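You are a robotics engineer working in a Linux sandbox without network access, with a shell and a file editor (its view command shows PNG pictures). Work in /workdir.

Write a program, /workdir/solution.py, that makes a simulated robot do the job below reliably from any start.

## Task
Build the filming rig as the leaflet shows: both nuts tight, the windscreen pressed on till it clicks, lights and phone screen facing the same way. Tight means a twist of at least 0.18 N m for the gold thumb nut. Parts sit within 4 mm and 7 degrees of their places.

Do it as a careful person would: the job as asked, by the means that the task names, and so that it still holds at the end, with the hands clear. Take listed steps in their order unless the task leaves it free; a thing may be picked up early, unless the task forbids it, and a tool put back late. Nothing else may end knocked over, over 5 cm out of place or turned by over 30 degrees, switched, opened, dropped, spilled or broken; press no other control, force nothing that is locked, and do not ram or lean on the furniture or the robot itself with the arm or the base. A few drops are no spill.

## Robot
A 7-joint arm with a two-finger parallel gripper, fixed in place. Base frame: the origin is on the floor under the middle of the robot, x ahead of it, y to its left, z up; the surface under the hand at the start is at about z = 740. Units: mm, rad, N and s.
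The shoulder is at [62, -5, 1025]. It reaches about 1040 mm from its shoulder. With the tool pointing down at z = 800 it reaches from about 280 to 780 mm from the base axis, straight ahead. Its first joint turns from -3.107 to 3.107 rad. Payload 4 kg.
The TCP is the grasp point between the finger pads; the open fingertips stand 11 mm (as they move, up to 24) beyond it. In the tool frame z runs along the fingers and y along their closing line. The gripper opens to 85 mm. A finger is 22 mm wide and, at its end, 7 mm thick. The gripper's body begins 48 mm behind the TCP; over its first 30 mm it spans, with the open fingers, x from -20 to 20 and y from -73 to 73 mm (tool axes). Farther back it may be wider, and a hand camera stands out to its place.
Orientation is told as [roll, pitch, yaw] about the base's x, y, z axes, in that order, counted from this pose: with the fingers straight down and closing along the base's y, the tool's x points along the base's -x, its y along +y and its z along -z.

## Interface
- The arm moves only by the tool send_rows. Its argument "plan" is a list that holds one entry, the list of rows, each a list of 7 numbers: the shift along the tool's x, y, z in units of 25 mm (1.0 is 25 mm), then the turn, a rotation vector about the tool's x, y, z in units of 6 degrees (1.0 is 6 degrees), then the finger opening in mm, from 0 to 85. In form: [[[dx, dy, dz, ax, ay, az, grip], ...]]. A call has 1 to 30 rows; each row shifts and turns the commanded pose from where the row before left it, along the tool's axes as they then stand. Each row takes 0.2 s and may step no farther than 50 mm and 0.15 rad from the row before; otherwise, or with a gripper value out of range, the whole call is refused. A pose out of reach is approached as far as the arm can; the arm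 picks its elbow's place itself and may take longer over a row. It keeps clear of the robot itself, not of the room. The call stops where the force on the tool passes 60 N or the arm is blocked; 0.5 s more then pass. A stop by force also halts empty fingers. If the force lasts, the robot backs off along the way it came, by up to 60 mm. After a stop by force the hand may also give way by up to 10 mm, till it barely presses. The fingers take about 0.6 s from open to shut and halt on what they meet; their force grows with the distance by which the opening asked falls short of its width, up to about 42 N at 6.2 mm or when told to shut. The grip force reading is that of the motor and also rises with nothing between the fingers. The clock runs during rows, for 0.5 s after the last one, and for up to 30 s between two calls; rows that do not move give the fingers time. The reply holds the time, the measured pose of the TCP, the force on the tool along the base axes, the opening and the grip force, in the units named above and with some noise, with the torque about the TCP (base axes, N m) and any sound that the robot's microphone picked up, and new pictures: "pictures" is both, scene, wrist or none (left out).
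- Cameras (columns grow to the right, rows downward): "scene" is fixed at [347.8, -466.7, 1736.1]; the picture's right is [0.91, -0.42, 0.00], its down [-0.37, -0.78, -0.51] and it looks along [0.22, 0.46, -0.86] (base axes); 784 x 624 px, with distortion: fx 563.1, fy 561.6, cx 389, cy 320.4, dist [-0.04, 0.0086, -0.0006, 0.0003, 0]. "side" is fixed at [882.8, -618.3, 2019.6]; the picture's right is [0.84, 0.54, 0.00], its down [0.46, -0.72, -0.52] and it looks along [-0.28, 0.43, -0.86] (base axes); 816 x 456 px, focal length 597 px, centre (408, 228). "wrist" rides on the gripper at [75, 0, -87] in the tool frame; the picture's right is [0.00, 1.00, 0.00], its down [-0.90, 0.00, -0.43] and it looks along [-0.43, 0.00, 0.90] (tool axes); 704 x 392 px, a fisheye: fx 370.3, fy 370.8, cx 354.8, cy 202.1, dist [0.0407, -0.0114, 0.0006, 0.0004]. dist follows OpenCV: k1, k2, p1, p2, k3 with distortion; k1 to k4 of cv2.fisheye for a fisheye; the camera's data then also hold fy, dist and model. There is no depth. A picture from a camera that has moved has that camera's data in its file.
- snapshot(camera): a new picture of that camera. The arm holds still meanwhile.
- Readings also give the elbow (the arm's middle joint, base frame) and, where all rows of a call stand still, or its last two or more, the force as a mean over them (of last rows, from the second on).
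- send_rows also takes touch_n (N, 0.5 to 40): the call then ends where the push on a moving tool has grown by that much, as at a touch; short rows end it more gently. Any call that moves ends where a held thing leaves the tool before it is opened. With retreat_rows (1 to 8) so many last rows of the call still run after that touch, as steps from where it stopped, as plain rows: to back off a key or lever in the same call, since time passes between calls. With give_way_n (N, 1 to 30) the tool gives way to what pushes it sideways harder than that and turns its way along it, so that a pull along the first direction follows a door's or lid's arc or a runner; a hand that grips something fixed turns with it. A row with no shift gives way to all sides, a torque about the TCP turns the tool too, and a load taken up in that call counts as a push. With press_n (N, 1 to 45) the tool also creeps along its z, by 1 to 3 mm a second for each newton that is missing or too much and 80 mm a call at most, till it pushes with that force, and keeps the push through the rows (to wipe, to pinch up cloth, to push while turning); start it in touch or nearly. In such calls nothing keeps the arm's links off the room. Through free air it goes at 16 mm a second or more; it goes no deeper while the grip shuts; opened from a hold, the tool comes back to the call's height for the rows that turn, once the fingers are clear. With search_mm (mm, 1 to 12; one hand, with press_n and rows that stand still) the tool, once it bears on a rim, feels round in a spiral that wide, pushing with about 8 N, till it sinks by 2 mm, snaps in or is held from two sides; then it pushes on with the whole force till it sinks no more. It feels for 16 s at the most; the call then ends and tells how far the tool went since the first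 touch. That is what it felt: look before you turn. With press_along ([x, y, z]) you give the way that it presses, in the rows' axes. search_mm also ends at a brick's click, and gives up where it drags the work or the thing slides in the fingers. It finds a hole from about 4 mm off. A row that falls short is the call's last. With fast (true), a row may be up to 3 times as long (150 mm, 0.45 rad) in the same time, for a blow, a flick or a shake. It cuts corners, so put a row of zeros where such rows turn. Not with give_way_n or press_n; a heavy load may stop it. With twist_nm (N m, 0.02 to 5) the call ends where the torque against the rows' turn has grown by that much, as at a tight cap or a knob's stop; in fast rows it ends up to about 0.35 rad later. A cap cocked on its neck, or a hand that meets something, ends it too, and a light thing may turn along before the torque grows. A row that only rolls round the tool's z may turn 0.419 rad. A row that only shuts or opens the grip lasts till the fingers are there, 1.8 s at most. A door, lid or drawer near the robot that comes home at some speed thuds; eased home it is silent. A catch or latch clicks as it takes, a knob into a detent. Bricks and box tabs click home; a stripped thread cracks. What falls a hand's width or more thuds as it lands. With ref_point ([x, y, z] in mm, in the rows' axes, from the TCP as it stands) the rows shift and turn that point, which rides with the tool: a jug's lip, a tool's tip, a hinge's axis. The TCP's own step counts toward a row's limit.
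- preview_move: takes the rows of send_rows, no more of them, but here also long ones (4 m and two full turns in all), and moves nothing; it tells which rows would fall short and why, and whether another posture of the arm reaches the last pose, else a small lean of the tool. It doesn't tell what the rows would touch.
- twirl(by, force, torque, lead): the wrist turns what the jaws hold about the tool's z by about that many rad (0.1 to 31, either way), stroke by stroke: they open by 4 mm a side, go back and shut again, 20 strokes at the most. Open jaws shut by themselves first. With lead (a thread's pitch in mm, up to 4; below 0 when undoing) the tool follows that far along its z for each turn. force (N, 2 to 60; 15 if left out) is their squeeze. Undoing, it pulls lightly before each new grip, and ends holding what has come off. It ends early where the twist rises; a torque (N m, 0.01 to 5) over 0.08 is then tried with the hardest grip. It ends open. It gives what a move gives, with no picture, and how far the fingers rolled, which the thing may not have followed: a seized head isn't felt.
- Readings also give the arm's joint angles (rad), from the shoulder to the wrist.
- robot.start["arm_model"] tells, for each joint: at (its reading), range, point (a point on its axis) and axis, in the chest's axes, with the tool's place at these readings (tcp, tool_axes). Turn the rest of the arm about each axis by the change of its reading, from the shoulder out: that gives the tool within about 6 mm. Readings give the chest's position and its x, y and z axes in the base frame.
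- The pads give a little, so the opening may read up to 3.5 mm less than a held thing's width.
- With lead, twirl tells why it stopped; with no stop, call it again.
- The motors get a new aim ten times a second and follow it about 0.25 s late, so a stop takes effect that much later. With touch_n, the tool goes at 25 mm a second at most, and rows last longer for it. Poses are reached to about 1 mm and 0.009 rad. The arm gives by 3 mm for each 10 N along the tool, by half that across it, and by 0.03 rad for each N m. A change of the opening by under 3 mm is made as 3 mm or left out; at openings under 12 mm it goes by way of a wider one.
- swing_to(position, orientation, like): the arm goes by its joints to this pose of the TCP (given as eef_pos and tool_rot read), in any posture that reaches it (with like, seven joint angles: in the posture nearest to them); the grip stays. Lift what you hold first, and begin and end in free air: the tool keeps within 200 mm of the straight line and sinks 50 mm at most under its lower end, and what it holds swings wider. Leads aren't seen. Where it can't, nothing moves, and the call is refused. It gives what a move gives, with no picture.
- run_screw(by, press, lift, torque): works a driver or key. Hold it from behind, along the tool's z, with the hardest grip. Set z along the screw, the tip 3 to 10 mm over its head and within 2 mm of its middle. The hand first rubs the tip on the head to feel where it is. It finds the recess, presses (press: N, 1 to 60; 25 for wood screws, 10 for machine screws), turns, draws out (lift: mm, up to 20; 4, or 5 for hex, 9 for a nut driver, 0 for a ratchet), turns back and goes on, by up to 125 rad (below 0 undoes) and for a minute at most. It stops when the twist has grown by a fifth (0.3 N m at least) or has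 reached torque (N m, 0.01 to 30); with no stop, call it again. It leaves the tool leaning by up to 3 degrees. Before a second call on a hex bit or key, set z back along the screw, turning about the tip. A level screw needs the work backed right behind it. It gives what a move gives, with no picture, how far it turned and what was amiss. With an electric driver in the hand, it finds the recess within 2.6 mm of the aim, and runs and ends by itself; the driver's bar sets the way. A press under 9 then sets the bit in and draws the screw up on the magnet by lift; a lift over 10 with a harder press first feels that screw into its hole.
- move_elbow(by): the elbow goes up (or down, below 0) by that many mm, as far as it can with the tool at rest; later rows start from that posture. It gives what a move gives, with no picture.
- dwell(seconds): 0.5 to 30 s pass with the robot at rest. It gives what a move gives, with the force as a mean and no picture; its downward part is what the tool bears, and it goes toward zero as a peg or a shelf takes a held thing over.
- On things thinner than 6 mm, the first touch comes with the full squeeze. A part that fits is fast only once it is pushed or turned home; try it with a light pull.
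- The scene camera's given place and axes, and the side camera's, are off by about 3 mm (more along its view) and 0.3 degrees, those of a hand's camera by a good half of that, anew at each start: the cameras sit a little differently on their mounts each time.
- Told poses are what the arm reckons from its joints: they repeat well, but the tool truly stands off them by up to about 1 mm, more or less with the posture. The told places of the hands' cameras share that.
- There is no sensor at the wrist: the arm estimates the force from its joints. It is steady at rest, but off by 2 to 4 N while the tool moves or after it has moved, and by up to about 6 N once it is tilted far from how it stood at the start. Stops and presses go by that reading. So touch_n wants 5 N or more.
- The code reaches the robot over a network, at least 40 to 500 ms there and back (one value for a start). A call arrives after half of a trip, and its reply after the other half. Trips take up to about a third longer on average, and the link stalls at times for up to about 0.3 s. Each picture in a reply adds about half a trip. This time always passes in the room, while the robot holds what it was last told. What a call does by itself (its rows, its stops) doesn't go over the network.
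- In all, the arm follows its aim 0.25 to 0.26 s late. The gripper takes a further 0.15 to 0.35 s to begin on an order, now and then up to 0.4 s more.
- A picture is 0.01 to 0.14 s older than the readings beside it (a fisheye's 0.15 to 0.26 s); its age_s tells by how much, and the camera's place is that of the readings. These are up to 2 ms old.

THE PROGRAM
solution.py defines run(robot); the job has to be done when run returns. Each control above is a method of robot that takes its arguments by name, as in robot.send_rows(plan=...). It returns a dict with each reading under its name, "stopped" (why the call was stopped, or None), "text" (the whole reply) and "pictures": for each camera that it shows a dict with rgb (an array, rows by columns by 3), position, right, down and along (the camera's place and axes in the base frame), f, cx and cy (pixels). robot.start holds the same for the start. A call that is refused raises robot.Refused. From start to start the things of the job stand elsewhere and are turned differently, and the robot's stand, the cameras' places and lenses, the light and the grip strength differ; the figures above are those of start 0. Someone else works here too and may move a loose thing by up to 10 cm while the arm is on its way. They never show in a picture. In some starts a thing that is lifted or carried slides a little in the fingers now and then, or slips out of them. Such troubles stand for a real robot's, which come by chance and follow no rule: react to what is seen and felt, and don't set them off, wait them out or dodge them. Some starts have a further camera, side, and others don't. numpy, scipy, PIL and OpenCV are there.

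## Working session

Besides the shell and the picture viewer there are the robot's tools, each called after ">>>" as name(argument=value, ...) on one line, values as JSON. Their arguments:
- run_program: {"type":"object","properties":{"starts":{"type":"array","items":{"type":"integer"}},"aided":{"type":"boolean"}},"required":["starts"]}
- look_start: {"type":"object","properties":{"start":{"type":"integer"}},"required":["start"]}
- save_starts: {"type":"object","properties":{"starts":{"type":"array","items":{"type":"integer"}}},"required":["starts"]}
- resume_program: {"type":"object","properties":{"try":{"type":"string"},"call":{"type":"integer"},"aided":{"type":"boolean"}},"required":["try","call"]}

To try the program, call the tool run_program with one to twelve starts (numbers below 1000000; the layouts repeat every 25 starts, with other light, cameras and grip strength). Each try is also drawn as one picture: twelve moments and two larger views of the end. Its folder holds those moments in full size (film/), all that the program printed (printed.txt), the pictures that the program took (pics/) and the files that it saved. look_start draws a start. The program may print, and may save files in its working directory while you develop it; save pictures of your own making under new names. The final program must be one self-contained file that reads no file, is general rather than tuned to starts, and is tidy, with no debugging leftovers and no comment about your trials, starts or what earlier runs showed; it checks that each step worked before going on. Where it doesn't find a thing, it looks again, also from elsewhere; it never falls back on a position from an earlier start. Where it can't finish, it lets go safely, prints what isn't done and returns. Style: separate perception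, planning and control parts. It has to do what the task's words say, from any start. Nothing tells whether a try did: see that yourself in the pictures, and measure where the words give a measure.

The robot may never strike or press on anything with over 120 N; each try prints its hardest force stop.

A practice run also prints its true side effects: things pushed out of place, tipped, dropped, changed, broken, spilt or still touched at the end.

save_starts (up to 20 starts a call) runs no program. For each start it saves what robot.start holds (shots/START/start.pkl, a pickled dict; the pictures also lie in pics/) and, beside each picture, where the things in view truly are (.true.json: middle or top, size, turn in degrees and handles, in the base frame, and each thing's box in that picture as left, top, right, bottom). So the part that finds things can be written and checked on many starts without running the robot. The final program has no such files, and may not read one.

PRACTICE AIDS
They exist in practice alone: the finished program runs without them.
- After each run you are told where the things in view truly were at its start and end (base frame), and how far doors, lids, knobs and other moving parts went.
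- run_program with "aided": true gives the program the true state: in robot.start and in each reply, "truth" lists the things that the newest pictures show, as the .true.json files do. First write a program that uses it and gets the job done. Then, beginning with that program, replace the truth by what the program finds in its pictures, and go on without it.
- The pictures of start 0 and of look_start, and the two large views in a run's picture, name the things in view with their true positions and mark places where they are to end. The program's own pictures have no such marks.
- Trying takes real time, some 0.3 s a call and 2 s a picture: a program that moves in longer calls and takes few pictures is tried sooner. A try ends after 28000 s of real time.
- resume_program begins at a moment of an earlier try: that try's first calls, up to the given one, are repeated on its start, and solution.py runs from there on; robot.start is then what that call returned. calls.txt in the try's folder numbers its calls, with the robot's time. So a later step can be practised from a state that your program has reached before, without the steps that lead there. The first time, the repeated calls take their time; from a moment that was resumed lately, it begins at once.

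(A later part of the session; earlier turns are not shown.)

```bash
cd /workdir && cat src/20_parts.py src/48_load.py
```

```text
# =====================================================================================
# What is known beforehand: the hand, the parts and the leaflet's plan
# =====================================================================================

TABLE_Z = 740.0
SHOULDER = np.array([60.0, 0.0, 1025.0])
CAMERA_MOUNT = pose((75, 0, -87), turn(-0.4446 * Y) @ turn(math.pi / 2 * Z))
WIDEST = 85.0
PIXEL_MIDDLE = 0.5


def tip_reach(opening):
    """How far the fingertips stand beyond the TCP."""
    return math.sqrt(54.02 ** 2 - (opening / 2 - 6.82) ** 2) - 29.46


def finger_shape(opening):
    shape, tip, inner = Shape(3), tip_reach(opening), opening / 2
    for side in (1, -1):
        shape.box(22, (side * inner, side * (inner + 1.4)), (tip - 37.3, tip), weight=0.3)
        shape.box(22, (side * (inner + 1.4), side * (inner + 7)), (tip - 37.3, tip))
        shape.box(16, (side * (inner + 7.1), side * (inner + 14)), (tip - 45, tip - 7), weight=0)
        shape.box(40, (side * (inner + 2), side * (inner + 19)), (tip - 58, tip - 38), weight=0)
        shape.box(28, (side * (inner + 17), side * (inner + 33)), (tip - 58, tip - 41), axis='x', corner=6, weight=0)
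        for width, near, far in ((28, (inner + 25.5, tip - 50), (59, -65 - 0.26 * opening)),
                                 (40, (inner + 8, tip - 45), (13, -75))):
            near, far = (np.array([0, side * y, z]) for y, z in (near, far))
            shape.prism((near + far) / 2, (width, 15, norm(far - near) + 8), weight=0,
                        rot=turn(swing_between(Z, unit(near - far))))
    return shape.box(40, 136, (-95, -58), weight=0)


def finger_back_shape(opening, side):
    """A finger as it looks from outside, along the closing line: a grey pad screwed to a dark bracket."""
    shape, tip, back = Shape(2, 'dark'), tip_reach(opening), opening / 2 + 7
    shape.box(22, (side * (back - 2), side * back), (tip - 37.3, tip), axis='y', corner=4, colour='grey')
    shape.box(14, (side * back, side * (back + 3)), (tip - 45, tip - 5.7))
    shape.box(25, (side * back, side * (back + 15)), (tip - 50, tip - 38), weight=0.4)
    for screw in (14, 30):
        shape.mouth((0, side * (back + 5), tip - screw), 6, 3, side * Y)
    return shape


def wrist_shape():
    """The hand behind the fingers, with its camera."""
    shape = Shape(20).box(42, 88, (-95, -48), weight=0).rod(80, (-170, -95), weight=0).rod(100, (-350, -170), weight=0)
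    shape.box((66, 100), 34, (-116, -81), weight=0).box((30, 70), 34, (-122, -92), weight=0)
    return shape.box((30, 82), 92, (-162, -132), weight=0).box((-58, -30), 36, (-122, -78), weight=0)


@dataclass
class Hold:
    """A way to take a part: the fingers close along `axis` (None: any way across z) on the spot."""
    axis: np.ndarray
    width: float
    spot: tuple
    depths: tuple          # how far the fingertips may go beyond the spot, best first
    cost: float = 0.0


@dataclass(eq=False)
class Kind:
    """A sort of thing. Its frame has z up and the front toward -y when it sits in the rig."""
    name: str
    shape: Shape
    turns: int = 1                                   # it looks the same so many times in a turn about z; 0: round
    downs: tuple = (-Z,)                             # its directions that may point down when it lies on the table
    holds: tuple = ()
    faces: dict = field(default_factory=dict)        # colours of the front (-1) and back (1), if they differ

    def __post_init__(self):
        corners = self.shape.skin(25)[0]
        self.middle, self.size = (corners.max(0) + corners.min(0)) / 2, np.ptp(corners, axis=0)
        self.radius = norm(corners - self.middle).max()
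        self.skin, self.normals, prisms = self.shape.skin(max(4.0, self.radius / 14))
        self.paint = np.array([self.shape.colours[i] for i in prisms], dtype='U12')
        for side, colour in self.faces.items():
            self.paint[self.normals[:, 1] * side > 0.95] = colour

    @property
    def stands(self):
        """Whether the first of its ways to rest on the table is about upright."""
        return bool(unit(self.downs[0])[2] < -0.8)

    @property
    def large(self):
        return bool(self.size[0] > 150)

    def alike(self, frame):
        """All poses that cannot be told from this one."""
        count = self.turns or 12
        return [frame @ pose(rot=turn(2 * math.pi * i / count * Z)) for i in range(count)]

    def nearest_alike(self, frame, other):
        return min(self.alike(frame), key=lambda alike: angle_between(alike, other))

    def resting(self, down, place=(0, 0), yaw=0.0):
        """Its pose when it lies on the table with its middle over the place."""
        rot = turn(yaw * Z) @ turn(swing_between(unit(down), -Z))
        x, y, _ = rot @ self.middle
        return pose((place[0] - x, place[1] - y, TABLE_Z - (self.skin @ rot[2]).min()), rot)


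@dataclass(eq=False)
class Thing:
    kind: Kind
    frame: np.ndarray
    seat: object = None    # set once it is part of the rig
    failed: tuple = ()     # tool poses, in its frame, of grasps that did not work
    checked: bool = False  # whether its fit in the rig has been tried

    @property
    def middle(self):
        return apply(self.frame, self.kind.middle)

    @property
    def solids(self):
        return self.kind.shape.solids.moved(self.frame)


def pegged(colour, neck_top):
    shape = Shape(3, colour).box(12, 12, (-15, 1), bevel=1).box(20, 20, (0, 3.7), bevel=0.5)
    return shape.rod(12, (3.7, neck_top))


def base_shape():
    shape = Shape(5, 'grey').box(200, 110, (2, PLATE_TOP), corner=20, bevel=1).box(160, 70, (0, 2), weight=0)
    for side in (1, -1):
        shape.rod(20, (PLATE_TOP, POST_TOP), x=side * POST_X, bevel=0.5, colour='copper', weight=2)
        shape.rod(8, (POST_TOP, STUD_TOP - 3), x=side * POST_X).rod(6, (STUD_TOP - 3, STUD_TOP), x=side * POST_X)
        shape.box((side * 45.6, side * 48.6), 53.4, (PLATE_TOP, BAY_TOP))
        for flank in (1, -1):
            shape.box((side * 16, side * 48.6), (flank * 23.7, flank * 26.7), (PLATE_TOP, BAY_TOP))
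    return shape


def bar_shape():
    shape = Shape(6, 'pink').box(390, 30, (0, BAR_TOP), corner=8.4, bevel=0.5)
    for x in (0, 118, -118, 178, -178):
        shape.mouth((x, 0, BAR_TOP), 12.1)
    for x in (POST_X, -POST_X):
        shape.mouth((x, 0, BAR_TOP), 8.4, 4.2)
    return shape


def cradle_shape():
    shape = pegged('blue', 18).box(77, 18, (18, 22), bevel=0.3)
    for side in (1, -1):
        shape.box((side * 34.5, side * 38.5), 18, (18, 52), bevel=0.3)
        for flank in (1, -1):
            shape.box((side * 22.5, side * 38.5), (flank * 4.9, flank * 9), (18, 48), weight=0.5)
            shape.box((side * 22.5, side * 38.5), (flank * 7.4, flank * 9), (48, 52), weight=0.7)
    return shape


def fill_light_shape():
    shape = pegged('grey', 16).box(62, (-4.3, 8.8), (16, 66), bevel=1).box(62, (-11.6, -4.3), (16, 20), bevel=0.3)
    for side in (1, -1):
        shape.box((side * 22.5, side * 31), (-11.6, -8.8), (16, 60))
        shape.box((side * 27.5, side * 31), (-11.6, -4.3), (16, 60), weight=0.5)
    return shape.mouth((0, -4.4, 42), 51, 0, -Y, depth=39)


def mount_shape():
    shape = pegged('red', 11.6).rod(32, (11.6, 46), bevel=0.3).mouth((0, 0, 46), 26.5, 13.25)
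    shape.box(10, (-32.5, -14), (12, 19.5), bevel=0.3).box(15, (-47.5, -32.5), (12, 27.7), bevel=0.3)
    return shape.mouth((0, -40, 27.7), 6.4)


def pop_shield_shape():
    shape = Shape(3, 'dark').box(6, 6, (-14, 1), bevel=0.5).box(12, 12, (0, 2.5), bevel=0.3).rod(5.3, (2.5, 50))
    shape.prism((0, 0, 76), (54, 6, 54), 'y', 27, 1)
    for side in (1, -1):
        shape.mouth((0, 3 * side, 76), 45.8, 22.9, side * Y, weight=0.4)
    return shape


def peg_block_shape():
    shape = Shape(6, 'wood').box(310, 60, (0, 22), corner=5, bevel=0.5)
    for x in (-50, 8, 70):
        shape.mouth((x, 0, 22), 12.4)
    return shape


def leaflet_shape():
    lean = turn(-35 * DEG * X)
    shape = Shape(12).box(420, (-96, -95), (0, 1)).box(416, (-90, 96), (0, 1), weight=0)
    for side in (1, -1):
        shape.prism((side * 209.5, -37.5, 82), (1, 1, 200), rot=lean)
    shape.prism((0, 0, 133.5), (416, 1, 320), rot=lean, weight=0)
    shape.prism((0, 12, 125), (416, 30, 280), rot=lean, weight=0)
    return shape.prism((0, -75.5, 27.6), (414, 3, 58), rot=lean, colour='paper', weight=0)


PLATE_TOP, BAY_TOP, POST_X, POST_TOP, STUD_TOP, BAR_TOP = 14.0, 22.0, 70.0, 66.0, 91.0, 16.0

TABLE = Kind('table', Shape(25, 'grey').box(1200, 800, (0, 0.2)), 2)
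LEAFLET = Kind('leaflet', leaflet_shape())
PEG_BLOCK = Kind('peg block', peg_block_shape())
SLOTTED_BLOCK = Kind('slotted block', Shape(5, 'wood').box(162, 52, (0, 24), bevel=0.5), 2)
BASE = Kind('base', base_shape(), 2)
BATTERY = Kind('battery', Shape(4, 'white').box(90, 46, (0, 24), corner=4.5, bevel=4), 2, (-Z, Y),
               (Hold(Y, 46, (0, 0, 13), (7, 3, 0)), Hold(Z, 24, (0, 0, 12), (10, 4), 3)))
BAR = Kind('bar', bar_shape(), 2, (-Z,), (Hold(Y, 30, (0, 0, 8), (6, 4, 2, 0)),))
NUT = Kind('thumb nut', Shape(2.5, 'gold').rod(28, (0, 15), bevel=1.5).mouth((0, 0, 0), 9, 4.5, -Z), 0, (-Z, Z, X),
           (Hold(None, 28, (0, 0, 8), (5.5, 3.5)),))
RING_LIGHT = Kind('ring light', pegged('dark', 17).hoop(81 * Z, 130, 86, 18.4, 4.3, 'grey'), 1, (Y, -Y),
                  (Hold(Y, 18.4, (0, 0, 135), (14,)), Hold(X, 22, (54, 0, 81), (8, 3, -1), 3),
                   Hold(X, 22, (-54, 0, 81), (8, 3, -1), 3)), {-1: 'white', 1: 'dark'})
CRADLE = Kind('phone cradle', cradle_shape(), 2, (-Z, Y + 0.02 * Z, Z, X, X - Z),
              (Hold(X, 77, (0, 0, 37), (12, 6, 2, -1)), Hold(Y, 18, (30, 0, 38), (10, 4), 2),
               Hold(Y, 18, (-30, 0, 38), (10, 4), 2)))
FILL_LIGHT = Kind('fill light', fill_light_shape(), 1, (-Z, -Y, Y + 0.02 * Z, X, -X, Z),
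                  (Hold(X, 62, (0, 0, 54), (5, 2, -1)), Hold(X, 62, (0, 0, 42), (8, 2, -1)),
                   Hold(Y, 13.1, (0, 2.25, 50), (10, 4), 1), Hold(Y, 20.4, (26, -1.4, 48), (12,), 1.5),
                   Hold(Y, 20.4, (-26, -1.4, 48), (12,), 1.5)), {-1: 'any'})
MOUNT = Kind('microphone mount', mount_shape(), 1, ((0, -0.53, -0.85), (1, -0.2, 0), (-1, -0.2, 0), Z, -Z),
             (Hold(X, 32, (0, 0, 32), (12, 7, 2)), Hold(Y, 32, (0, 0, 38), (8, 4, 0), 2)))
FILTER = Kind('light filter', Shape(3, 'yellow').box(54, 3, (0, 45), axis='y', corner=1)
              .box(23.5, 3, (38, 68), axis='y', corner=5), 2, (Y,),
              (Hold(Y, 3, (0, 0, 59), (8, 5, 2)), Hold(X, 23.5, (0, 0, 58), (6, 0, -4, -7), 4)))
MICROPHONE = Kind('microphone', Shape(3, 'any').rod(21.6, (0, 72)).rod(21.6, (72, 102), bevel=3.5, colour='dusk')
                  .rod(21, (101, 102.4), weight=0, colour='grey'), 0, (-Z, X),
                  (Hold(None, 21.6, (0, 0, 85), (12, 6, 1)),))
PHONE = Kind('phone', Shape(4, 'purple').box(68, 9, (0, 136), axis='y', corner=9, bevel=2)
             .mouth((0, -4.5, 68), 62.4, 6, -Y, depth=127), 1, (Y, -Y),
             (Hold(X, 68, (0, 0, 116), (14,)), Hold(Y, 9, (0, 0, 118), (14,), 0.5),
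              Hold(X, 68, (0, 0, 80), (2, -1, -4), 3)), {-1: 'not purple'})
POP_SHIELD = Kind('pop shield', pop_shield_shape(), 2, (Y + 0.03 * Z,),
                  (Hold(Y, 6, (0, 0, 88), (12, 6)), Hold(X, 54, (0, 0, 76), (8, 1, -2, -5.5), 3)))
WINDSCREEN = Kind('windscreen', Shape(3, 'orange').rod(40, (0, 40), bevel=(0.5, 9.5)).mouth((0, 0, 0), 22, 11, -Z),
                  0, (-Z, Z, X), (Hold(None, 40, (0, 0, 24), (12, 8, 3)),))

# Where the blocks keep parts: the part, the block, and the place in the block's frame.
STORES = [(kind, PEG_BLOCK, (x, 0, 22)) for kind in (RING_LIGHT, POP_SHIELD) for x in (135, -135)]
STORES += [(kind, SLOTTED_BLOCK, (side * x, 0, 6))
           for kind, x in ((PHONE, 61), (FILTER, -9), (MICROPHONE, -55)) for side in (1, -1)]


@dataclass(eq=False)
class Seat:
    """Where the leaflet puts a part, in its host's frame. Within one panel of the leaflet the order is free."""
    panel: int
    kind: Kind
    host: Kind
    place: tuple
    entry: float    # how deep the part enters
    inside: float   # it is surely in its seat once it stands less than this above its place
    push: float     # N that it may be pushed home with, without tipping the rig


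MIC_FOOT, WINDSCREEN_FOOT = 16.0, 78.0
SEATS = [
    Seat(2, BATTERY, BASE, (0, 0, PLATE_TOP), 8, 6.2, 35),
    Seat(3, BAR, BASE, (0, 0, POST_TOP), 25, 15, 20),
    Seat(4, NUT, BAR, (POST_X, 0, BAR_TOP), 9, 10, 0),
    Seat(4, NUT, BAR, (-POST_X, 0, BAR_TOP), 9, 10, 0),
    Seat(5, MOUNT, BAR, (118, 0, BAR_TOP), 15, 9, 30),
    Seat(5, FILL_LIGHT, BAR, (178, 0, BAR_TOP), 15, 9, 20),
    Seat(5, CRADLE, BAR, (0, 0, BAR_TOP), 15, 9, 30),
    Seat(5, RING_LIGHT, BAR, (-178, 0, BAR_TOP), 15, 6, 20),
    Seat(6, MICROPHONE, MOUNT, (0, 0, MIC_FOOT), 30, 18, 30),
    Seat(6, PHONE, CRADLE, (0, 0, 22), 30, 18, 25),
    Seat(6, FILTER, FILL_LIGHT, (0, -6.4, 20), 46, 36.5, 22),
    Seat(7, POP_SHIELD, MOUNT, (0, -40, 27.7), 14, 4.5, 20),
    Seat(7, WINDSCREEN, MICROPHONE, (0, 0, WINDSCREEN_FOOT), 24, 14, 42),
]

# =====================================================================================
# Perception: the part in the fingers
# =====================================================================================

PAD_MIDDLE = 10 * Z
GRASPED = springs((0.4, 0.15, 0.05), (0.008, 0.005, 0.012))
HELD = springs((0.4, 0.15, 0.05), (0.002, 0.005, 0.004))
SLID = springs((0.4, 0.2, 0.3), (0.006, 0.005, 0.006))
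SHOWN = springs((2, 0.2, 2), (0.006, 0.03, 0.015))
SLIDES = np.array([(x, 0, z) for x in np.linspace(-15, 15, 51) for z in range(-10, 21)])
FINE_SLIDES = np.array([(x, 0, z) for x in np.linspace(-0.4, 0.4, 5) for z in np.linspace(-0.6, 0.6, 5)])
PIVOTS = [0] + [side * angle for angle in (1.5, 3, 5, 7, 9, 12, 15, 19, 24, 30) for side in (1, -1)]
FINE_PIVOTS, SPINS = np.linspace(-39, 39, 53), range(-30, 31, 2)


def edge_support(shape, view, ridges, frame, slides):
    """For each slide from this pose: how much of the shape's lines lies on edges, and how much is in sight.
    A line counts by how far a slide moves it across itself."""
    points, along, _, weight, _ = shape.contours(apply(inv(frame), view.eye))
    points = apply(frame, points)
    flow = view.flow(points)[1]
    run = np.einsum('nij,nj->ni', flow, along @ frame[:3, :3].T)
    normals = unit(run[:, ::-1] * (-1, 1))
    telling = 0.04 + norm(np.einsum('ni,nij->nj', normals, flow)[:, ::2]) / 3
    pixels = view.project(points + slides[:, None]).astype(np.float32)
    weight = weight * np.minimum(norm(run) * shape.step / 4, 1) * telling * view.open_at(pixels)
    hits = (cv2.remap(ridges, pixels, None, cv2.INTER_LINEAR) * normals ** 2).sum(2)
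    return (weight * (hits - 0.2)).sum(1), weight.sum(1)


def off_colour(kind, view, frame, slides):
    """For each slide from this pose: the share of a part's surface that is seen in a wrong colour."""
    eye = apply(inv(frame), view.eye)
    some = np.random.default_rng(0).permutation(len(kind.skin))[:150]
    some = some[(unit(eye - kind.skin[some]) * kind.normals[some]).sum(1) > 0.15]
    some = some[~kind.shape.solids.crossed(eye, kind.skin[some] + 1.5 * kind.normals[some]).any(1)]
    wrong, seen = np.zeros(len(slides)), np.zeros(len(slides))
    for colour in np.unique(kind.paint[some]):
        pixels = view.project(apply(frame, kind.skin[some[kind.paint[some] == colour]]) + slides[:, None])
        wrong += ((1.0 - lookup(view.likeness(colour), pixels)) * view.open_at(pixels)).sum(1, dtype=float)
        seen += view.open_at(pixels).sum(1)
    return (wrong + 1) / (seen + 3)


def lined_up(view):
    """A fixed camera's view with the tool frame as its world, in line with the back of the nearer finger."""
    view, slides = view.from_hand(), SLIDES[norm(SLIDES) < 7]
    view.hand_mask()[:] = 0
    shape = finger_back_shape(view.opening, np.sign(view.eye[1]))
    points, normals, prisms = shape.skin(1)
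    seen = normals @ unit(view.eye) > 0.7
    shades = np.log(lookup(view.tones()[..., 0], view.project(points[seen] + slides[:, None])) + 10)
    pad = np.array(shape.colours)[prisms[seen]] == 'grey'
    pattern = unit(shades - shades.mean(1, keepdims=True)) @ unit(pad - pad.mean())
    support, amount = edge_support(shape, view, view.ridges(), np.eye(4), slides)
    slide = slides[(support / amount.max(initial=1) + 2 * pattern - 0.01 * norm(slides)).argmax()]
    view.frame = inv(fit_pose(shape, pose(slide), [view], springs((1, 0.01, 1), 1e-4), (2, 2)).frame) @ view.frame
    return view.from_hand()


class Outline:
    """A held part's lines, corrected by what a picture of the hand camera has shown of them."""

    def __init__(self, kind):
        self.kind, self.step = kind, kind.shape.step
        count = len(kind.shape.lines) + 2 * len(kind.shape.barrels)
        self.offset, self.worth = np.zeros((count, 3)), np.ones(count)

    def contours(self, eye):
        point, along, out, weight, number = self.kind.shape.contours(eye)
        return point + self.offset[number], along, out, weight * self.worth[number], number

    def in_tool_frame(self, view):
        return view.from_hand(view.opening / self.kind.size[0] if self.kind is WINDSCREEN else 1)

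    def settled(self, in_hand, views, stiffness, reaches=(4, 3, 2, 2)):
        return fit_pose(self, in_hand, views, stiffness, reaches, middle=apply(inv(in_hand), PAD_MIDDLE)).frame

    def correct(self, in_hand, view):
        found = match_edges(view, self, in_hand, 3)
        if found:
            gap = 0.6 * found.gap * found.trust / norm(found.slope) ** 2
            self.offset[found.number] = gap[:, None] * found.slope @ in_hand[:3, :3]
            self.worth *= 0.6
            self.worth[found.number] = 0.4 + 0.6 * found.trust

    def learn(self, in_hand, view):
        """Takes in the picture of the grasp; gives the part's pose in the tool frame as that shows it."""
        view = self.in_tool_frame(view)
        in_hand = self.settled(in_hand, [view], GRASPED, (6, 5, 4, 3, 2, 2))
        self.correct(in_hand, view)
        return in_hand

    def is_there(self, in_hand, view):
        return colour_agreement(self.kind, in_hand, [self.in_tool_frame(view)], None) > 0.2

    def merit(self, view, ridges, frame, slides, scale):
        """How well each slide from this pose explains a view."""
        colour_weight = 0.15 if view.fisheye else 0.8
        return edge_support(self, view, ridges, frame, slides)[0] / scale - colour_weight * off_colour(self.kind, view, frame, slides)

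    def likeliest(self, in_hand, views, pivots, doubt):
        """The pose, slid and pivoted between the pads, that best explains the views; `doubt` weighs against large changes.
        Also tells whether it is clearly better than no change."""
        sharp = [view.ridges() for view in views]
        scales = [math.sqrt(20 * edge_support(self, *pair, in_hand, SLIDES)[1].max() + 1) for pair in zip(views, sharp)]

        def merit(frame, angle, slides, ridges=sharp):
            worth = sum(self.merit(view, edges, frame, slides, scale) for view, edges, scale in zip(views, ridges, scales))
            return worth - doubt * (norm(slides) + 3 * abs(angle) ** 0.75)

        guesses = []
        for angle in pivots:
            frame = turned_about(in_hand, angle * DEG * Y, PAD_MIDDLE)
            coarse = merit(frame, angle, SLIDES)
            for _ in range(2 if angle else 8):
                slides = SLIDES[coarse.argmax()] + FINE_SLIDES
                coarse[norm(SLIDES - slides.mean(0)) < 1.5] = -np.inf
                fine = merit(frame, angle, slides)
                guesses.append((fine.max(), frame, angle, slides[[fine.argmax()]]))
        _, frame, angle, slide = max(guesses, key=lambda guess: guess[0])
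        firm, lenient = self.settled(in_hand, views, HELD), [cv2.dilate(edges, disc(1)) for edges in sharp]
        return shifted(frame, slide[0]), merit(frame, angle, slide, lenient) > 1.1 * merit(firm, 0, 0 * slide, lenient) + 0.01

    def locate(self, in_hand, view):
        """Where the hand camera sees the part in the tool frame now, and whether it has slid from where it sat."""
        view = self.in_tool_frame(view)
        frame, slid = self.likeliest(in_hand, [view], PIVOTS, 0.005)
        return (self.settled(frame, [view], SLID), True) if slid else (self.settled(in_hand, [view], HELD), False)

    def measure(self, in_hand, view, side_view):
        """Takes in a picture of the hand camera and one from the side.
        Gives the part's pose in the tool frame, or None if the side view does not show the part."""
        views = [self.in_tool_frame(view), lined_up(side_view)]
        frame = self.likeliest(in_hand, views[1:], FINE_PIVOTS, 0.0005)[0]
        frame = self.settled(frame, views[1:], SHOWN, (3, 2, 2))
        if rating(examine(self.kind, frame, views[1:], Solids(), HELD, (2,))) < CONVINCING:
            return None
        if self.kind is MOUNT:
            lenient = [cv2.dilate(view.ridges(), disc(1)) for view in views]
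            frame = max((frame @ pose(rot=turn(spin * DEG * Z)) for spin in SPINS), key=lambda spun: sum(
                edge_support(self, view, ridges, spun, FINE_SLIDES)[0].mean() for view, ridges in zip(views, lenient)))
        frame = self.settled(frame, views, SLID, (3, 2, 2))
        self.correct(frame, views[0])
        return frame
```

```bash
cd /workdir && cat src/70_arm.py && cat dev/brief.sh && cat dev/build.sh
```

```text
# =====================================================================================
# Control: moving the arm and the fingers
# =====================================================================================

ROW_SECONDS, ROW_SHIFT, ROW_TURN, MOST_ROWS = 0.2, 25.0, 6 * DEG, 30


def paced(path, speed):
    """A pose for each row along a path, starting and ending gently."""
    legs = [max(norm(b[:3, 3] - a[:3, 3]), 340 * angle_between(a, b), 1e-6) for a, b in zip(path, path[1:])]
    count = math.ceil(1.5 * sum(legs) / (speed * ROW_SECONDS))
    time = np.arange(1, count + 1) / count
    stations = np.interp(time ** 2 * (3 - 2 * time) * sum(legs), np.cumsum([0, *legs]), np.arange(len(path)))
    return [blend(path[i], path[i + 1], s - i) for s, i in zip(stations, np.minimum(stations.astype(int), len(legs) - 1))]


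class Arm:
    """Sends moves to the robot; keeps its latest readings and the pose that it aims at."""

    def __init__(self, robot):
        self.robot = robot
        self.bias = np.zeros(3)
        self.asked = WIDEST
        self.sounds = []
        self.note(robot.start)

    def note(self, reply, aim=None):
        """Takes over a reply's readings; tool poses are kept in line with the hand camera's told place."""
        self.reply = reply
        self.joints = np.array(reply['joint angles'], float)
        self.opening = float(reply['grip_width'])
        self.force = np.array(reply.get('mean force', reply['ft_force']), float)
        self.sounds += [line for line in reply['text'].splitlines() if line.startswith('heard')]
        picture = (reply.get('pictures') or {}).get('wrist')
        if picture:
            self.tool = camera_frame(picture) @ inv(CAMERA_MOUNT)
            self.bias += (self.tool[:3, 3] - reply['eef_pos'] - self.bias) * (0.1 if self.bias.any() else 1)
        else:
            rot = Rotation.from_euler('xyz', reply['tool_rot']).as_matrix() @ FINGERS_DOWN
            self.tool = pose(self.bias + reply['eef_pos'], rot)
        self.aim = self.tool if aim is None or reply['stopped'] else aim
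        return not reply['stopped']

    def heard(self, *sounds):
        return any(sound in line for line in self.sounds for sound in sounds)

    def stopped_by(self, cause):
        return cause in (self.reply['stopped'] or '')

    def follow(self, poses, **options):
        """Sends one row for each pose; tells whether the rows ran to their end."""
        for i in range(0, len(poses), MOST_ROWS):
            some = poses[i:i + MOST_ROWS]
            steps = [inv(a) @ b for a, b in zip([self.aim, *some], some)]
            rows = np.array([[*(s[:3, 3] / ROW_SHIFT), *(rotvec_of(s[:3, :3]) / ROW_TURN), self.asked] for s in steps])
            if not self.note(self.robot.send_rows(plan=[rows.round(6).tolist()], **options), some[-1]):
                return False
        return True

    def move(self, *goals, speed=230, settle=0, **options):
        """Goes in straight lines through the goals, easing in and out of each."""
        poses = [p for leg in zip((self.aim, *goals), goals) for p in paced(leg, speed)]
        return self.follow(poses + poses[-1:] * settle, **options)

    def glide(self, path, speed=230):
        """Goes along a path without halting at its poses."""
        return self.follow(paced([self.aim, *path], speed))

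    def move_by(self, shift, **options):
        return self.move(shifted(self.aim, shift), **options)

    def rest(self, rows, **options):
        return self.follow([self.aim] * rows, **options)

    def swing(self, start, end, is_clear=None):
        """Goes from one posture to another: by the joints where that is clear and allowed, else by rows the same way."""
        hops = math.ceil(np.abs((end - start) / (1.1, 1, 1, 1, 1.4, 0.9, 2.2)).max() + 1e-6)
        stops = np.linspace(start, end, hops + 1)
        for before, stop in zip(stops, stops[1:]):
            tool, arrived = tool_of(stop), None
            if not is_clear or is_clear(self.joints, stop):
                angles = Rotation.from_matrix(tool[:3, :3] @ FINGERS_DOWN).as_euler('xyz')
                with contextlib.suppress(self.robot.Refused):
                    arrived = self.note(self.robot.swing_to(position=(tool[:3, 3] - self.bias).tolist(),
                                                            orientation=angles.tolist(), like=stop.tolist()), tool)
            if not (self.glide(swing_path(before, stop)[1:]) if arrived is None else arrived):
                return False
        return True

    def lower(self, depth, touch=8):
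        """Goes straight down until the tool meets something, by this depth at the most."""
        count = math.ceil(depth / 2.5)
        return not self.follow([shifted(self.aim, -depth * (i + 1) / count * Z) for i in range(count)], touch_n=touch)

    def push(self, force, idle, floor):
        """Pushes down with this force over the idle reading, but not below the floor; then eases off.
        Gives the force that was felt."""
        felt = 0.0
        for _ in range(14):
            if felt > force - 2 or self.tool[2, 3] < floor:
                break
            self.move_by(-min(0.45 * (force - felt), 8) * Z, speed=30, settle=2)
            felt = self.force[2] - idle[2]
        self.move_by(max(self.tool[2, 3] - self.aim[2, 3] - 0.5, 0) * Z, speed=40)
        return felt

    def twirl(self, **options):
        """Turns what is between the fingers; gives the angle by which they rolled."""
        self.note(self.robot.twirl(**options))
        self.asked = min(self.opening, WIDEST)
        return abs(self.reply.get('fingers rolled', 0))

    def grip(self, opening, rows=2):
        self.asked = float(np.clip(opening, 0, WIDEST))
        self.rest(rows)
        return self.opening

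    def snapshot(self, camera):
        return self.robot.snapshot(camera=camera)['pictures'][camera]

    def picture(self):
        """A picture of the hand camera, taken once the arm has come to rest in free air."""
        self.rest(2, pictures='wrist')
        if norm(self.tool[:3, 3] - self.aim[:3, 3]) > 1.5 or angle_between(self.tool, self.aim) > 0.015:
            self.aim = self.tool
        return self.reply['pictures']['wrist']
#!/bin/bash
# brief.sh RUN... : only the unusual lines
for r in "$@"; do echo "## $r"; grep -E "Setback|SLIP|SHOWN|CHANGES|REVIEW|SHOVE|PARK|PRESSED|enter False|home False|screwed False|HOOK|PROUD|FALLEN|Traceback|Error|site.*Drag|Not done|SOUND" /workdir/runs/$r/notes.txt | grep -vE "SOUND.*snap" | cut -c1-${W:-120} | head -${N:-30}; done
#!/bin/bash
# usage: build.sh final | build.sh STOP [RUN SEAT]
cd /workdir
if [ "$1" = final ]; then cat src/*.py > solution.py; else
cat src/*.py dev/rec.py $EXTRA > solution.py
python3 - "$@" >> solution.py <<'P'
import sys,pickle,base64
print('STOP =',sys.argv[1]); s=None
if len(sys.argv)>2:
    k=sys.argv[3]; n,s=pickle.load(open(f'runs/{sys.argv[2]}/log.pkl','rb'))['states'][int(k) if k.isdigit() else k]; s=base64.b64encode(pickle.dumps(s)); print('resume at own call',n,file=sys.stderr)
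print('STATE =',s)
P
fi
python3 -c "import solution" && wc -l solution.py
```

```bash
cd /workdir && cat src/55_space.py && cat dev/worlds.py
```

```text
# =====================================================================================
# Planning: free space and routes
# =====================================================================================

@dataclass
class Body:
    """Points on something that moves, each with the distance that it has to keep; balls enclose groups of them."""
    points: np.ndarray
    keep: np.ndarray
    ball: np.ndarray       # of each point
    centres: np.ndarray
    radii: np.ndarray

    @staticmethod
    def of(points, keep):
        ball = np.unique(np.rint(points / 42), axis=0, return_inverse=True)[1].ravel()
        centres = np.array([points[ball == i].mean(0) for i in range(ball.max() + 1)])
        radii = np.zeros(len(centres))
        np.maximum.at(radii, ball, norm(points - centres[ball]) + keep)
        return Body(points, keep, ball, centres, radii)

    def moved(self, frame):
        return replace(self, points=apply(frame, self.points), centres=apply(frame, self.centres))

    def __add__(self, other):
        other = replace(other, ball=other.ball + len(self.radii))
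        return Body(*(np.concatenate(pair) for pair in zip(vars(self).values(), vars(other).values())))


@functools.lru_cache(maxsize=None)
def hand_body(opening):
    """The hand in the tool frame; the farther behind the fingertips, the more distance it keeps."""
    fingers, layers = finger_shape(opening), []
    for shape, step in ((fingers, 5), (fingers, 10), (wrist_shape(), 17)):
        points = shape.skin(step)[0]
        layers.append(points[(tip_reach(opening) - points[:, 2] < 37.5) == (step == 5)])
    points = np.vstack(layers)
    return Body.of(points, np.interp(tip_reach(opening) - points[:, 2], (0, 10, 40, 100, 200), (1, 1, 3, 8, 15)))


@functools.lru_cache(maxsize=None)
def part_body(kind):
    return Body.of(kind.skin, np.ones(len(kind.skin)))


def laden_body(opening, kind, in_hand):
    return hand_body(round(opening)) + part_body(kind).moved(in_hand)


class Space:
    """Tells how freely the hand and its load stand among the things, the table, the walls and the robot."""
    AMPLE = 30.0

    def __init__(self, world, *left_out):
        self.table, self.solids = world.table, world.solids(*left_out)
        reach = (np.abs(self.solids.rot) @ self.solids.half[..., None])[..., 0]
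        self.low, self.high = self.solids.centre - reach, self.solids.centre + reach

    def headroom(self, points):
        """How far the points are from the table, the walls round it and the robot's stand."""
        local = (points - self.table[:3, 3]) @ self.table[:3, :3]
        beyond = np.maximum(np.abs(local[:, 0]) - TABLE.size[0] / 2, local[:, 1] - TABLE.size[1] / 2)
        column = np.maximum(np.hypot(*(points[:, :2] - SHOULDER[:2]).T) - 95, points[:, 2] - SHOULDER[2] - 200)
        return np.minimum(np.minimum(points[:, 2] - TABLE_Z, 35 - beyond), column)

    def clearance(self, body, *tools, enough=0.0, ample=AMPLE):
        """The least room to spare at these tool poses, up to ample; the search ends once it is less than enough.
        The table, the walls and the stand count only where they are too near."""
        least = ample
        for tool in tools:
            centres = apply(tool, body.centres)
            close = (self.headroom(centres) < body.radii)[body.ball]
            overstep = (self.headroom(apply(tool, body.points[close])) - body.keep[close]).min(initial=0)
            least = min(least, overstep) if overstep < 0 else least
            reach = (body.radii + max(least, 0))[:, None]
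            near = ((self.low < (centres + reach).max(0)) & (self.high > (centres - reach).min(0))).all(1)
            if least >= enough and near.any():
                pairs = self.solids[near].distances(centres) < reach
                close, solids = pairs.any(1)[body.ball], self.solids[near][pairs.any(0)]
                if len(solids):
                    least = min(least, (solids.distances(apply(tool, body.points[close])) - body.keep[close, None]).min())
            if least < enough:
                break
        return least

    def line_is_free(self, body, start, end):
        """Whether the straight way keeps clear of everything, or at least no tighter than its ends."""
        need = min(self.clearance(body, start, end, enough=-np.inf, ample=3) - 0.5, 2)
        length = max(norm(end[:3, 3] - start[:3, 3]), 200 * angle_between(start, end), 1)
        tools = [blend(start, end, share) for share in spread(0, 1, 8 / length)]
        return self.clearance(body, *tools, enough=need, ample=3) >= need

    def along_swing(self, body, start, end):
        tools = swing_path(start, end)
        lowest = min((body.points @ tool[2, :3]).min() + tool[2, 3] for tool in tools)
        return min(lowest - TABLE_Z, self.clearance(body, *tools))

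    def may_swing(self, body, start, end):
        """Whether a swing by the joints keeps clear of everything and does not sag."""
        heights = [tool[2, 3] for tool in swing_path(start, end)]
        return min(heights) > min(heights[0], heights[-1]) - 40 and self.along_swing(body, start, end) > 6


def swing_path(start, end):
    count = 2 + int(np.abs(end - start) @ (600, 500, 300, 400, 200, 350, 150) / 35)
    return [tool_of(joints) for joints in np.linspace(start, end, count)]


def raised(tool, z):
    """The pose at height z over the tool's; drawn toward a middling distance, or turned, as far as the joints demand."""
    out = (tool[:3, 3] - WRIST_TO_TCP * tool[:3, 2] - SHOULDER) * (1, 1, 0)
    changes = sorted(itertools.product(range(0, 260, 15), (0, 0.3, -0.3, 0.7, -0.7)), key=lambda c: c[0] + 200 * abs(c[1]))
    poses = (shifted(turned_about(tool, yaw * Z, tool[:3, 3]),
                     max(z - tool[2, 3], 0) * Z + drawn * unit(out) * np.sign(400 - norm(out))) for drawn, yaw in changes)
    return next((high for high in poses if posture(high) is not None), None)


def climb(space, body, low, high):
    """Poses from low to high: straight if that is free, else by way of a step back or aside."""
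    if norm(high[:3, 3] - low[:3, 3]) < 1:
        return [low]
    if space.line_is_free(body, low, high):
        return [low, high]
    ways = [-low[:3, 2], unit(low[:3, 2] * (-1, -1, 0))] + [heading(a) for a in spread(0, 2 * math.pi, 0.8)]
    for far, way in itertools.product((40, 90, 150), ways):
        via = shifted(low, far * way)
        for path in ([low, via, high], [low, via, shifted(via, max(high[2, 3] - via[2, 3], 0) * Z), high]):
            if strain_along(*path[1:]) < math.inf and all(space.line_is_free(body, *leg) for leg in zip(path, path[1:])):
                return path
    return None


def plan_route(space, body, tool, goal):
    """A way to the goal: poses to rise through, two postures to swing between, poses to sink through; or None."""
    close = norm(goal[:3, 3] - tool[:3, 3]) < 150 and angle_between(tool, goal) < 0.4
    if close and space.line_is_free(body, tool, goal):
        return [goal], None, []
    for spare, rise in itertools.product((22, 8), range(0, 400, 30)):
        z = max(tool[2, 3], goal[2, 3]) + rise
        first, last = raised(tool, z), raised(goal, z)
        if first is None or last is None or space.along_swing(body, posture(first), posture(last)) < spare:
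            continue
        up, down = climb(space, body, tool, first), climb(space, body, goal, last)
        if up and down:
            return up[1:], (posture(first), posture(last)), down[-2::-1]
    return None


def survey_stands(bearing, again=False):
    """Tool poses from which the hand camera, taken together, sees all of a table that lies toward the bearing."""
    arcs = (((310, 1160, 22, (-55, -25, 0, 25, 55)), (690, 1170, -8, (45, 15, -15, -45))) if again else
            ((380, 1170, 5, (45, 15, -15, -45)), (615, 1220, 2, (-33, 0, 33))))
    tools = [camera_stand(SHOULDER * (1, 1, 0) + far * heading(bearing + a * DEG) + z * Z, bearing + a * DEG, lean * DEG)
             for far, z, lean, angles in arcs for a in angles]
    return [tool for tool in tools if posture(tool) is not None]


def stands_over(space, body, place):
    """Tool poses to both sides of a place and well above it, from which the hand camera looks at it."""
    bearing = bearing_of(place - SHOULDER)
    for side in (1, -1):
        aside = place + 85 * side * heading(bearing + math.pi / 2)
        tools = (camera_stand(aside + up * (Z - math.tan(lean * DEG) * heading(bearing)), bearing, lean * DEG)
                 for up in (290, 360, 430) for lean in (-10, 5, -25, 20, 35))
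        yield from itertools.islice((t for t in tools if posture(t) is not None
                                     and space.clearance(body, t) > 25), 1)


def showing_stands(world, scene, body, start):
    """Yields tool poses, best first and with a way there and back, at which the scene camera sees a held part
    from close by and nearly along the fingers' closing line."""
    rays = scene.rays(scene.middle + np.array(list(itertools.product((0, -190, 190), (0, -130, 130)))))
    space, found, used = Space(world), [], []
    for ray, far, slant, roll in itertools.product(rays, range(480, 1150, 80), (12, 25), (0, 30, -30)):
        across, place = unit(np.cross(ray, Z)), scene.eye + far * ray
        closing = turn(slant * DEG * across) @ ray
        approach = turn(roll * DEG * closing) @ np.cross(closing, across)
        cost = 4.5 * far / scene.focal[0] + (slant + abs(roll)) / 30 + max(100 - world.inset(place), 0) / 100
        for side in (1, -1) if place[2] > TABLE_Z + 200 else ():
            tool = pose(place - 50 * approach, np.array([side * np.cross(closing, approach), side * closing, approach]).T)
            found.append((cost + strain_along(tool), tool))
    for cost, tool in sorted(found, key=lambda pair: pair[0]):
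        if (cost < math.inf and all(norm(tool[:3, 3] - place) > 120 for place in used) and space.clearance(body, tool) > 20
                and plan_route(space, body, start, tool) and plan_route(space, body, tool, start)):
            used.append(tool[:3, 3])
            yield tool


def vantages(space, body, tool, thing, others):
    """Poses a little above and beside the tool's from which the camera sees the thing, best first."""
    points = apply(thing.frame, thing.kind.skin[::max(1, len(thing.kind.skin) // 40)])
    sideways = unit(tool[:3, 1] * (1, 1, 0))
    found = []
    for far, up, side in itertools.product((70, 45, 20), (40, 75, 15), (1, -1)):
        stand = shifted(tool, up * Z + far * side * sideways)
        if (len(found) < 4 and strain_along(stand, tool) < math.inf and space.clearance(body, stand) > 10
                and space.line_is_free(body, stand, tool)):
            hidden = others.crossed(apply(stand, CAMERA_MOUNT[:3, 3]), points).any(1).mean()
            found.append((hidden + 0.03 * len(found), stand))
    return [stand for _, stand in sorted(found, key=lambda pair: pair[0])]
# planning on the surveyed worlds
exec(open('/workdir/dev/lib.py').read()); exec(open('/workdir/dev/sv.py').read())
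def world_of(n):
    st=pickle.load(open(glob.glob(f'/workdir/tmp/sv_*_start{n}.pkl')[0],'rb')); return World(st['table'],[Thing(KINDS[n],f) for n,f,i in st['things']])
if __name__=='__main__':
    for s in map(int,sys.argv[1:]):
        W=world_of(s);b=W.the(BASE);t0=time.time()
        facing,drag,awk=plan_site(W,b.frame,3);t1=time.time()
        b.frame=F=(drag.base_at(b.frame) if drag else b.frame)@facing;c=rehearse(W,F)[0];out=''
        for t in awk:
            out+=' | '+t.kind.name
            for _ in range(3):
                x=plan_transfer(W,t);out+=' %.1f'%x.cost if x else ' NONE'
                if not x: break
                t.frame=x.target.frame
                if tilt_of(t.frame)<.7: break
        print(s,'%4.0f'%(math.atan2(-F[1,1],-F[0,1])/DEG),' '.join('%.0f'%x if x<99 else 'XX' for x in c),'%.0f+%.0fs'%(t1-t0,time.time()-t1),drag and (drag.side,round(drag.angle/DEG),drag.slide) or '',out,flush=True)
```

```bash
cd /workdir && N=40 W=150 dev/brief.sh 025_start126 025_start151 && grep -n "site" runs/025_start126/notes.txt runs/025_start151/notes.txt | cut -c1-250
```

```text
## 025_start126
[20] site (np.float64(1.0), Drag(side=1, angle=0.17453292519943295, slide=0), ['microphone mount', 'fill light']) cpu 45.18
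[104]   home False 3.63
[118]   PRESSED battery 35.0 short -1.54 []
[151]   PRESSED bar 20.0 short -1.15 []
[325]   load SLIP [-1.96 -0.01  5.31] [ 0.03  0.01 -0.04]  T[-1.8  0.5  2.8] t0
[330]   SHOWN [-0.01  0.54  2.24] [-0.29 -0.02  0.09]  T[-1.8  0.6 -0.4] t54
[334]   load SLIP [-1.99  0.    3.27] [ 0.01  0.01 -0.04]  T[-1.7 -0.3  3.1] t0
[339]   SHOWN [-0.01  0.12 -0.11] [-0.13  0.01  0.14]  T[-1.8  0.8 -0.4] t54
[343]   load SLIP [-2.    0.    3.27] [-0.01  0.   -0.02]  T[-1.9  0.7  3. ] t0
[346]   load SLIP [-1.33  0.    2.61] [-0.02  0.01 -0.02]  T[-1.3  0.2  2.4] t1
[350]   home False -2.4
[364]   PRESSED phone 25.0 short -2.34 []
[393] Setback: no way was found to take the microphone.
[393] REVIEW
[420] Setback: no way was found to take the microphone.
[420] REVIEW
[446] Setback: no way was found to take the microphone.
[446] REVIEW
[472] Setback: no way was found to take the microphone.
[472] REVIEW
[498] Setback: no way was found to take the microphone.
[498] REVIEW
[525] Not done: these parts are not fitted: microphone (step 6), pop shield (step 7), windscreen (step 7).
## 025_start151
[20] site (np.float64(1.0), Drag(side=1, angle=0.17453292519943295, slide=0), ['microphone mount', 'fill light']) cpu 47.09
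[140]   PRESSED bar 20.0 short 3.36 []
[149]   PRESSED bar 27.0 short 3.16 []
[149] Setback: the bar does not go home.
[149] REVIEW
[188]   load SLIP [-0.43 -0.02  0.9 ] [ 0.01  0.06 -0.09]  T[-1.1  0.4  0.8] t0
[192]   SHOWN [-0.23 -0.08 -0.52] [ 0.37 -0.02 -0.01]  T[-0.5  0.9  0.2] t42
[195]   load SLIP [ 0.4  -0.01  1.62] [0.   1.52 0.03]  T[-1.4 -0.3  1.7] t0
[199]   SHOWN [-0.26 -0.    0.01] [ 0.19 -0.01 -0.02]  T[-0.9  0.4 -0.5] t42
[202]   load SLIP [ 0.43 -0.02  1.7 ] [ 0.01  1.49 -0.01]  T[-0.6  0.1  1.7] t1
[207]   home False 3.22
[219]   PRESSED bar 20.0 short 3.15 []
[228]   PRESSED bar 27.0 short 3.25 []
[228] Setback: the bar does not go home.
[228] REVIEW
[267]   load SLIP [-0.17 -0.02  0.82] [0.02 1.42 0.11]  T[-1.5  0.1  1.7] t0
[271]   SHOWN [-0.32 -0.02 -0.61] [0.06 0.03 0.05]  T[-0.7  0.4  0.2] t43
[279]   home False 2.45
[292]   PRESSED bar 20.0 short 2.61 []
[301]   PRESSED bar 27.0 short 2.61 []
[473]   load SLIP [7.03 0.01 2.3 ] [-0.03  0.    0.03]  T[-1.3 -7.2 -0.9] t0
[477]   SHOWN [-0.26  0.55 -1.69] [-0.1   0.13 -0.25]  T[ 0.1  0.5 -0.6] t50
[480]   load SLIP [-1.37 -0.    5.4 ] [-0.05  0.01  0.09]  T[-1.9 -0.3  5.4] t0
[484]   SHOWN [ 0.01  0.48 -0.1 ] [-0.06 -0.03 -0.15]  T[-0.5  0.1 -0.8] t50
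[487]   load SLIP [16.35  0.   14.09] [-0.08  9.    0.17]  T[-2.  -9.3  4.1] t0
[490]   load SLIP [17.27  0.02 13.15] [-0.08  9.04  0.15]  T[-2.4 -9.5  3.3] t0
[494]   home False 1.75
[507]   PRESSED phone 25.0 short 1.58 []
[544] Setback: no way was found to take the microphone.
[544] REVIEW
[571] Setback: no way was found to take the microphone.
[571] REVIEW
[597] Setback: no way was found to take the microphone.
[597] REVIEW
[623] Setback: no way was found to take the microphone.
[623] REVIEW
[649] Setback: no way was found to take the microphone.
[649] REVIEW
[676] Not done: these parts are not fitted: microphone (step 6), pop shield (step 7), windscreen (step 7).
runs/025_start126/notes.txt:4:[20] site (np.float64(1.0), Drag(side=1, angle=0.17453292519943295, slide=0), ['microphone mount', 'fill light']) cpu 45.18
runs/025_start126/notes.txt:9:[38] site (np.float64(1.0), None, ['microphone mount', 'fill light']) cpu 49.39
runs/025_start151/notes.txt:4:[20] site (np.float64(1.0), Drag(side=1, angle=0.17453292519943295, slide=0), ['microphone mount', 'fill light']) cpu 47.09
runs/025_start151/notes.txt:9:[38] site (np.float64(1.0), None, ['microphone mount', 'fill light']) cpu 52.84
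```

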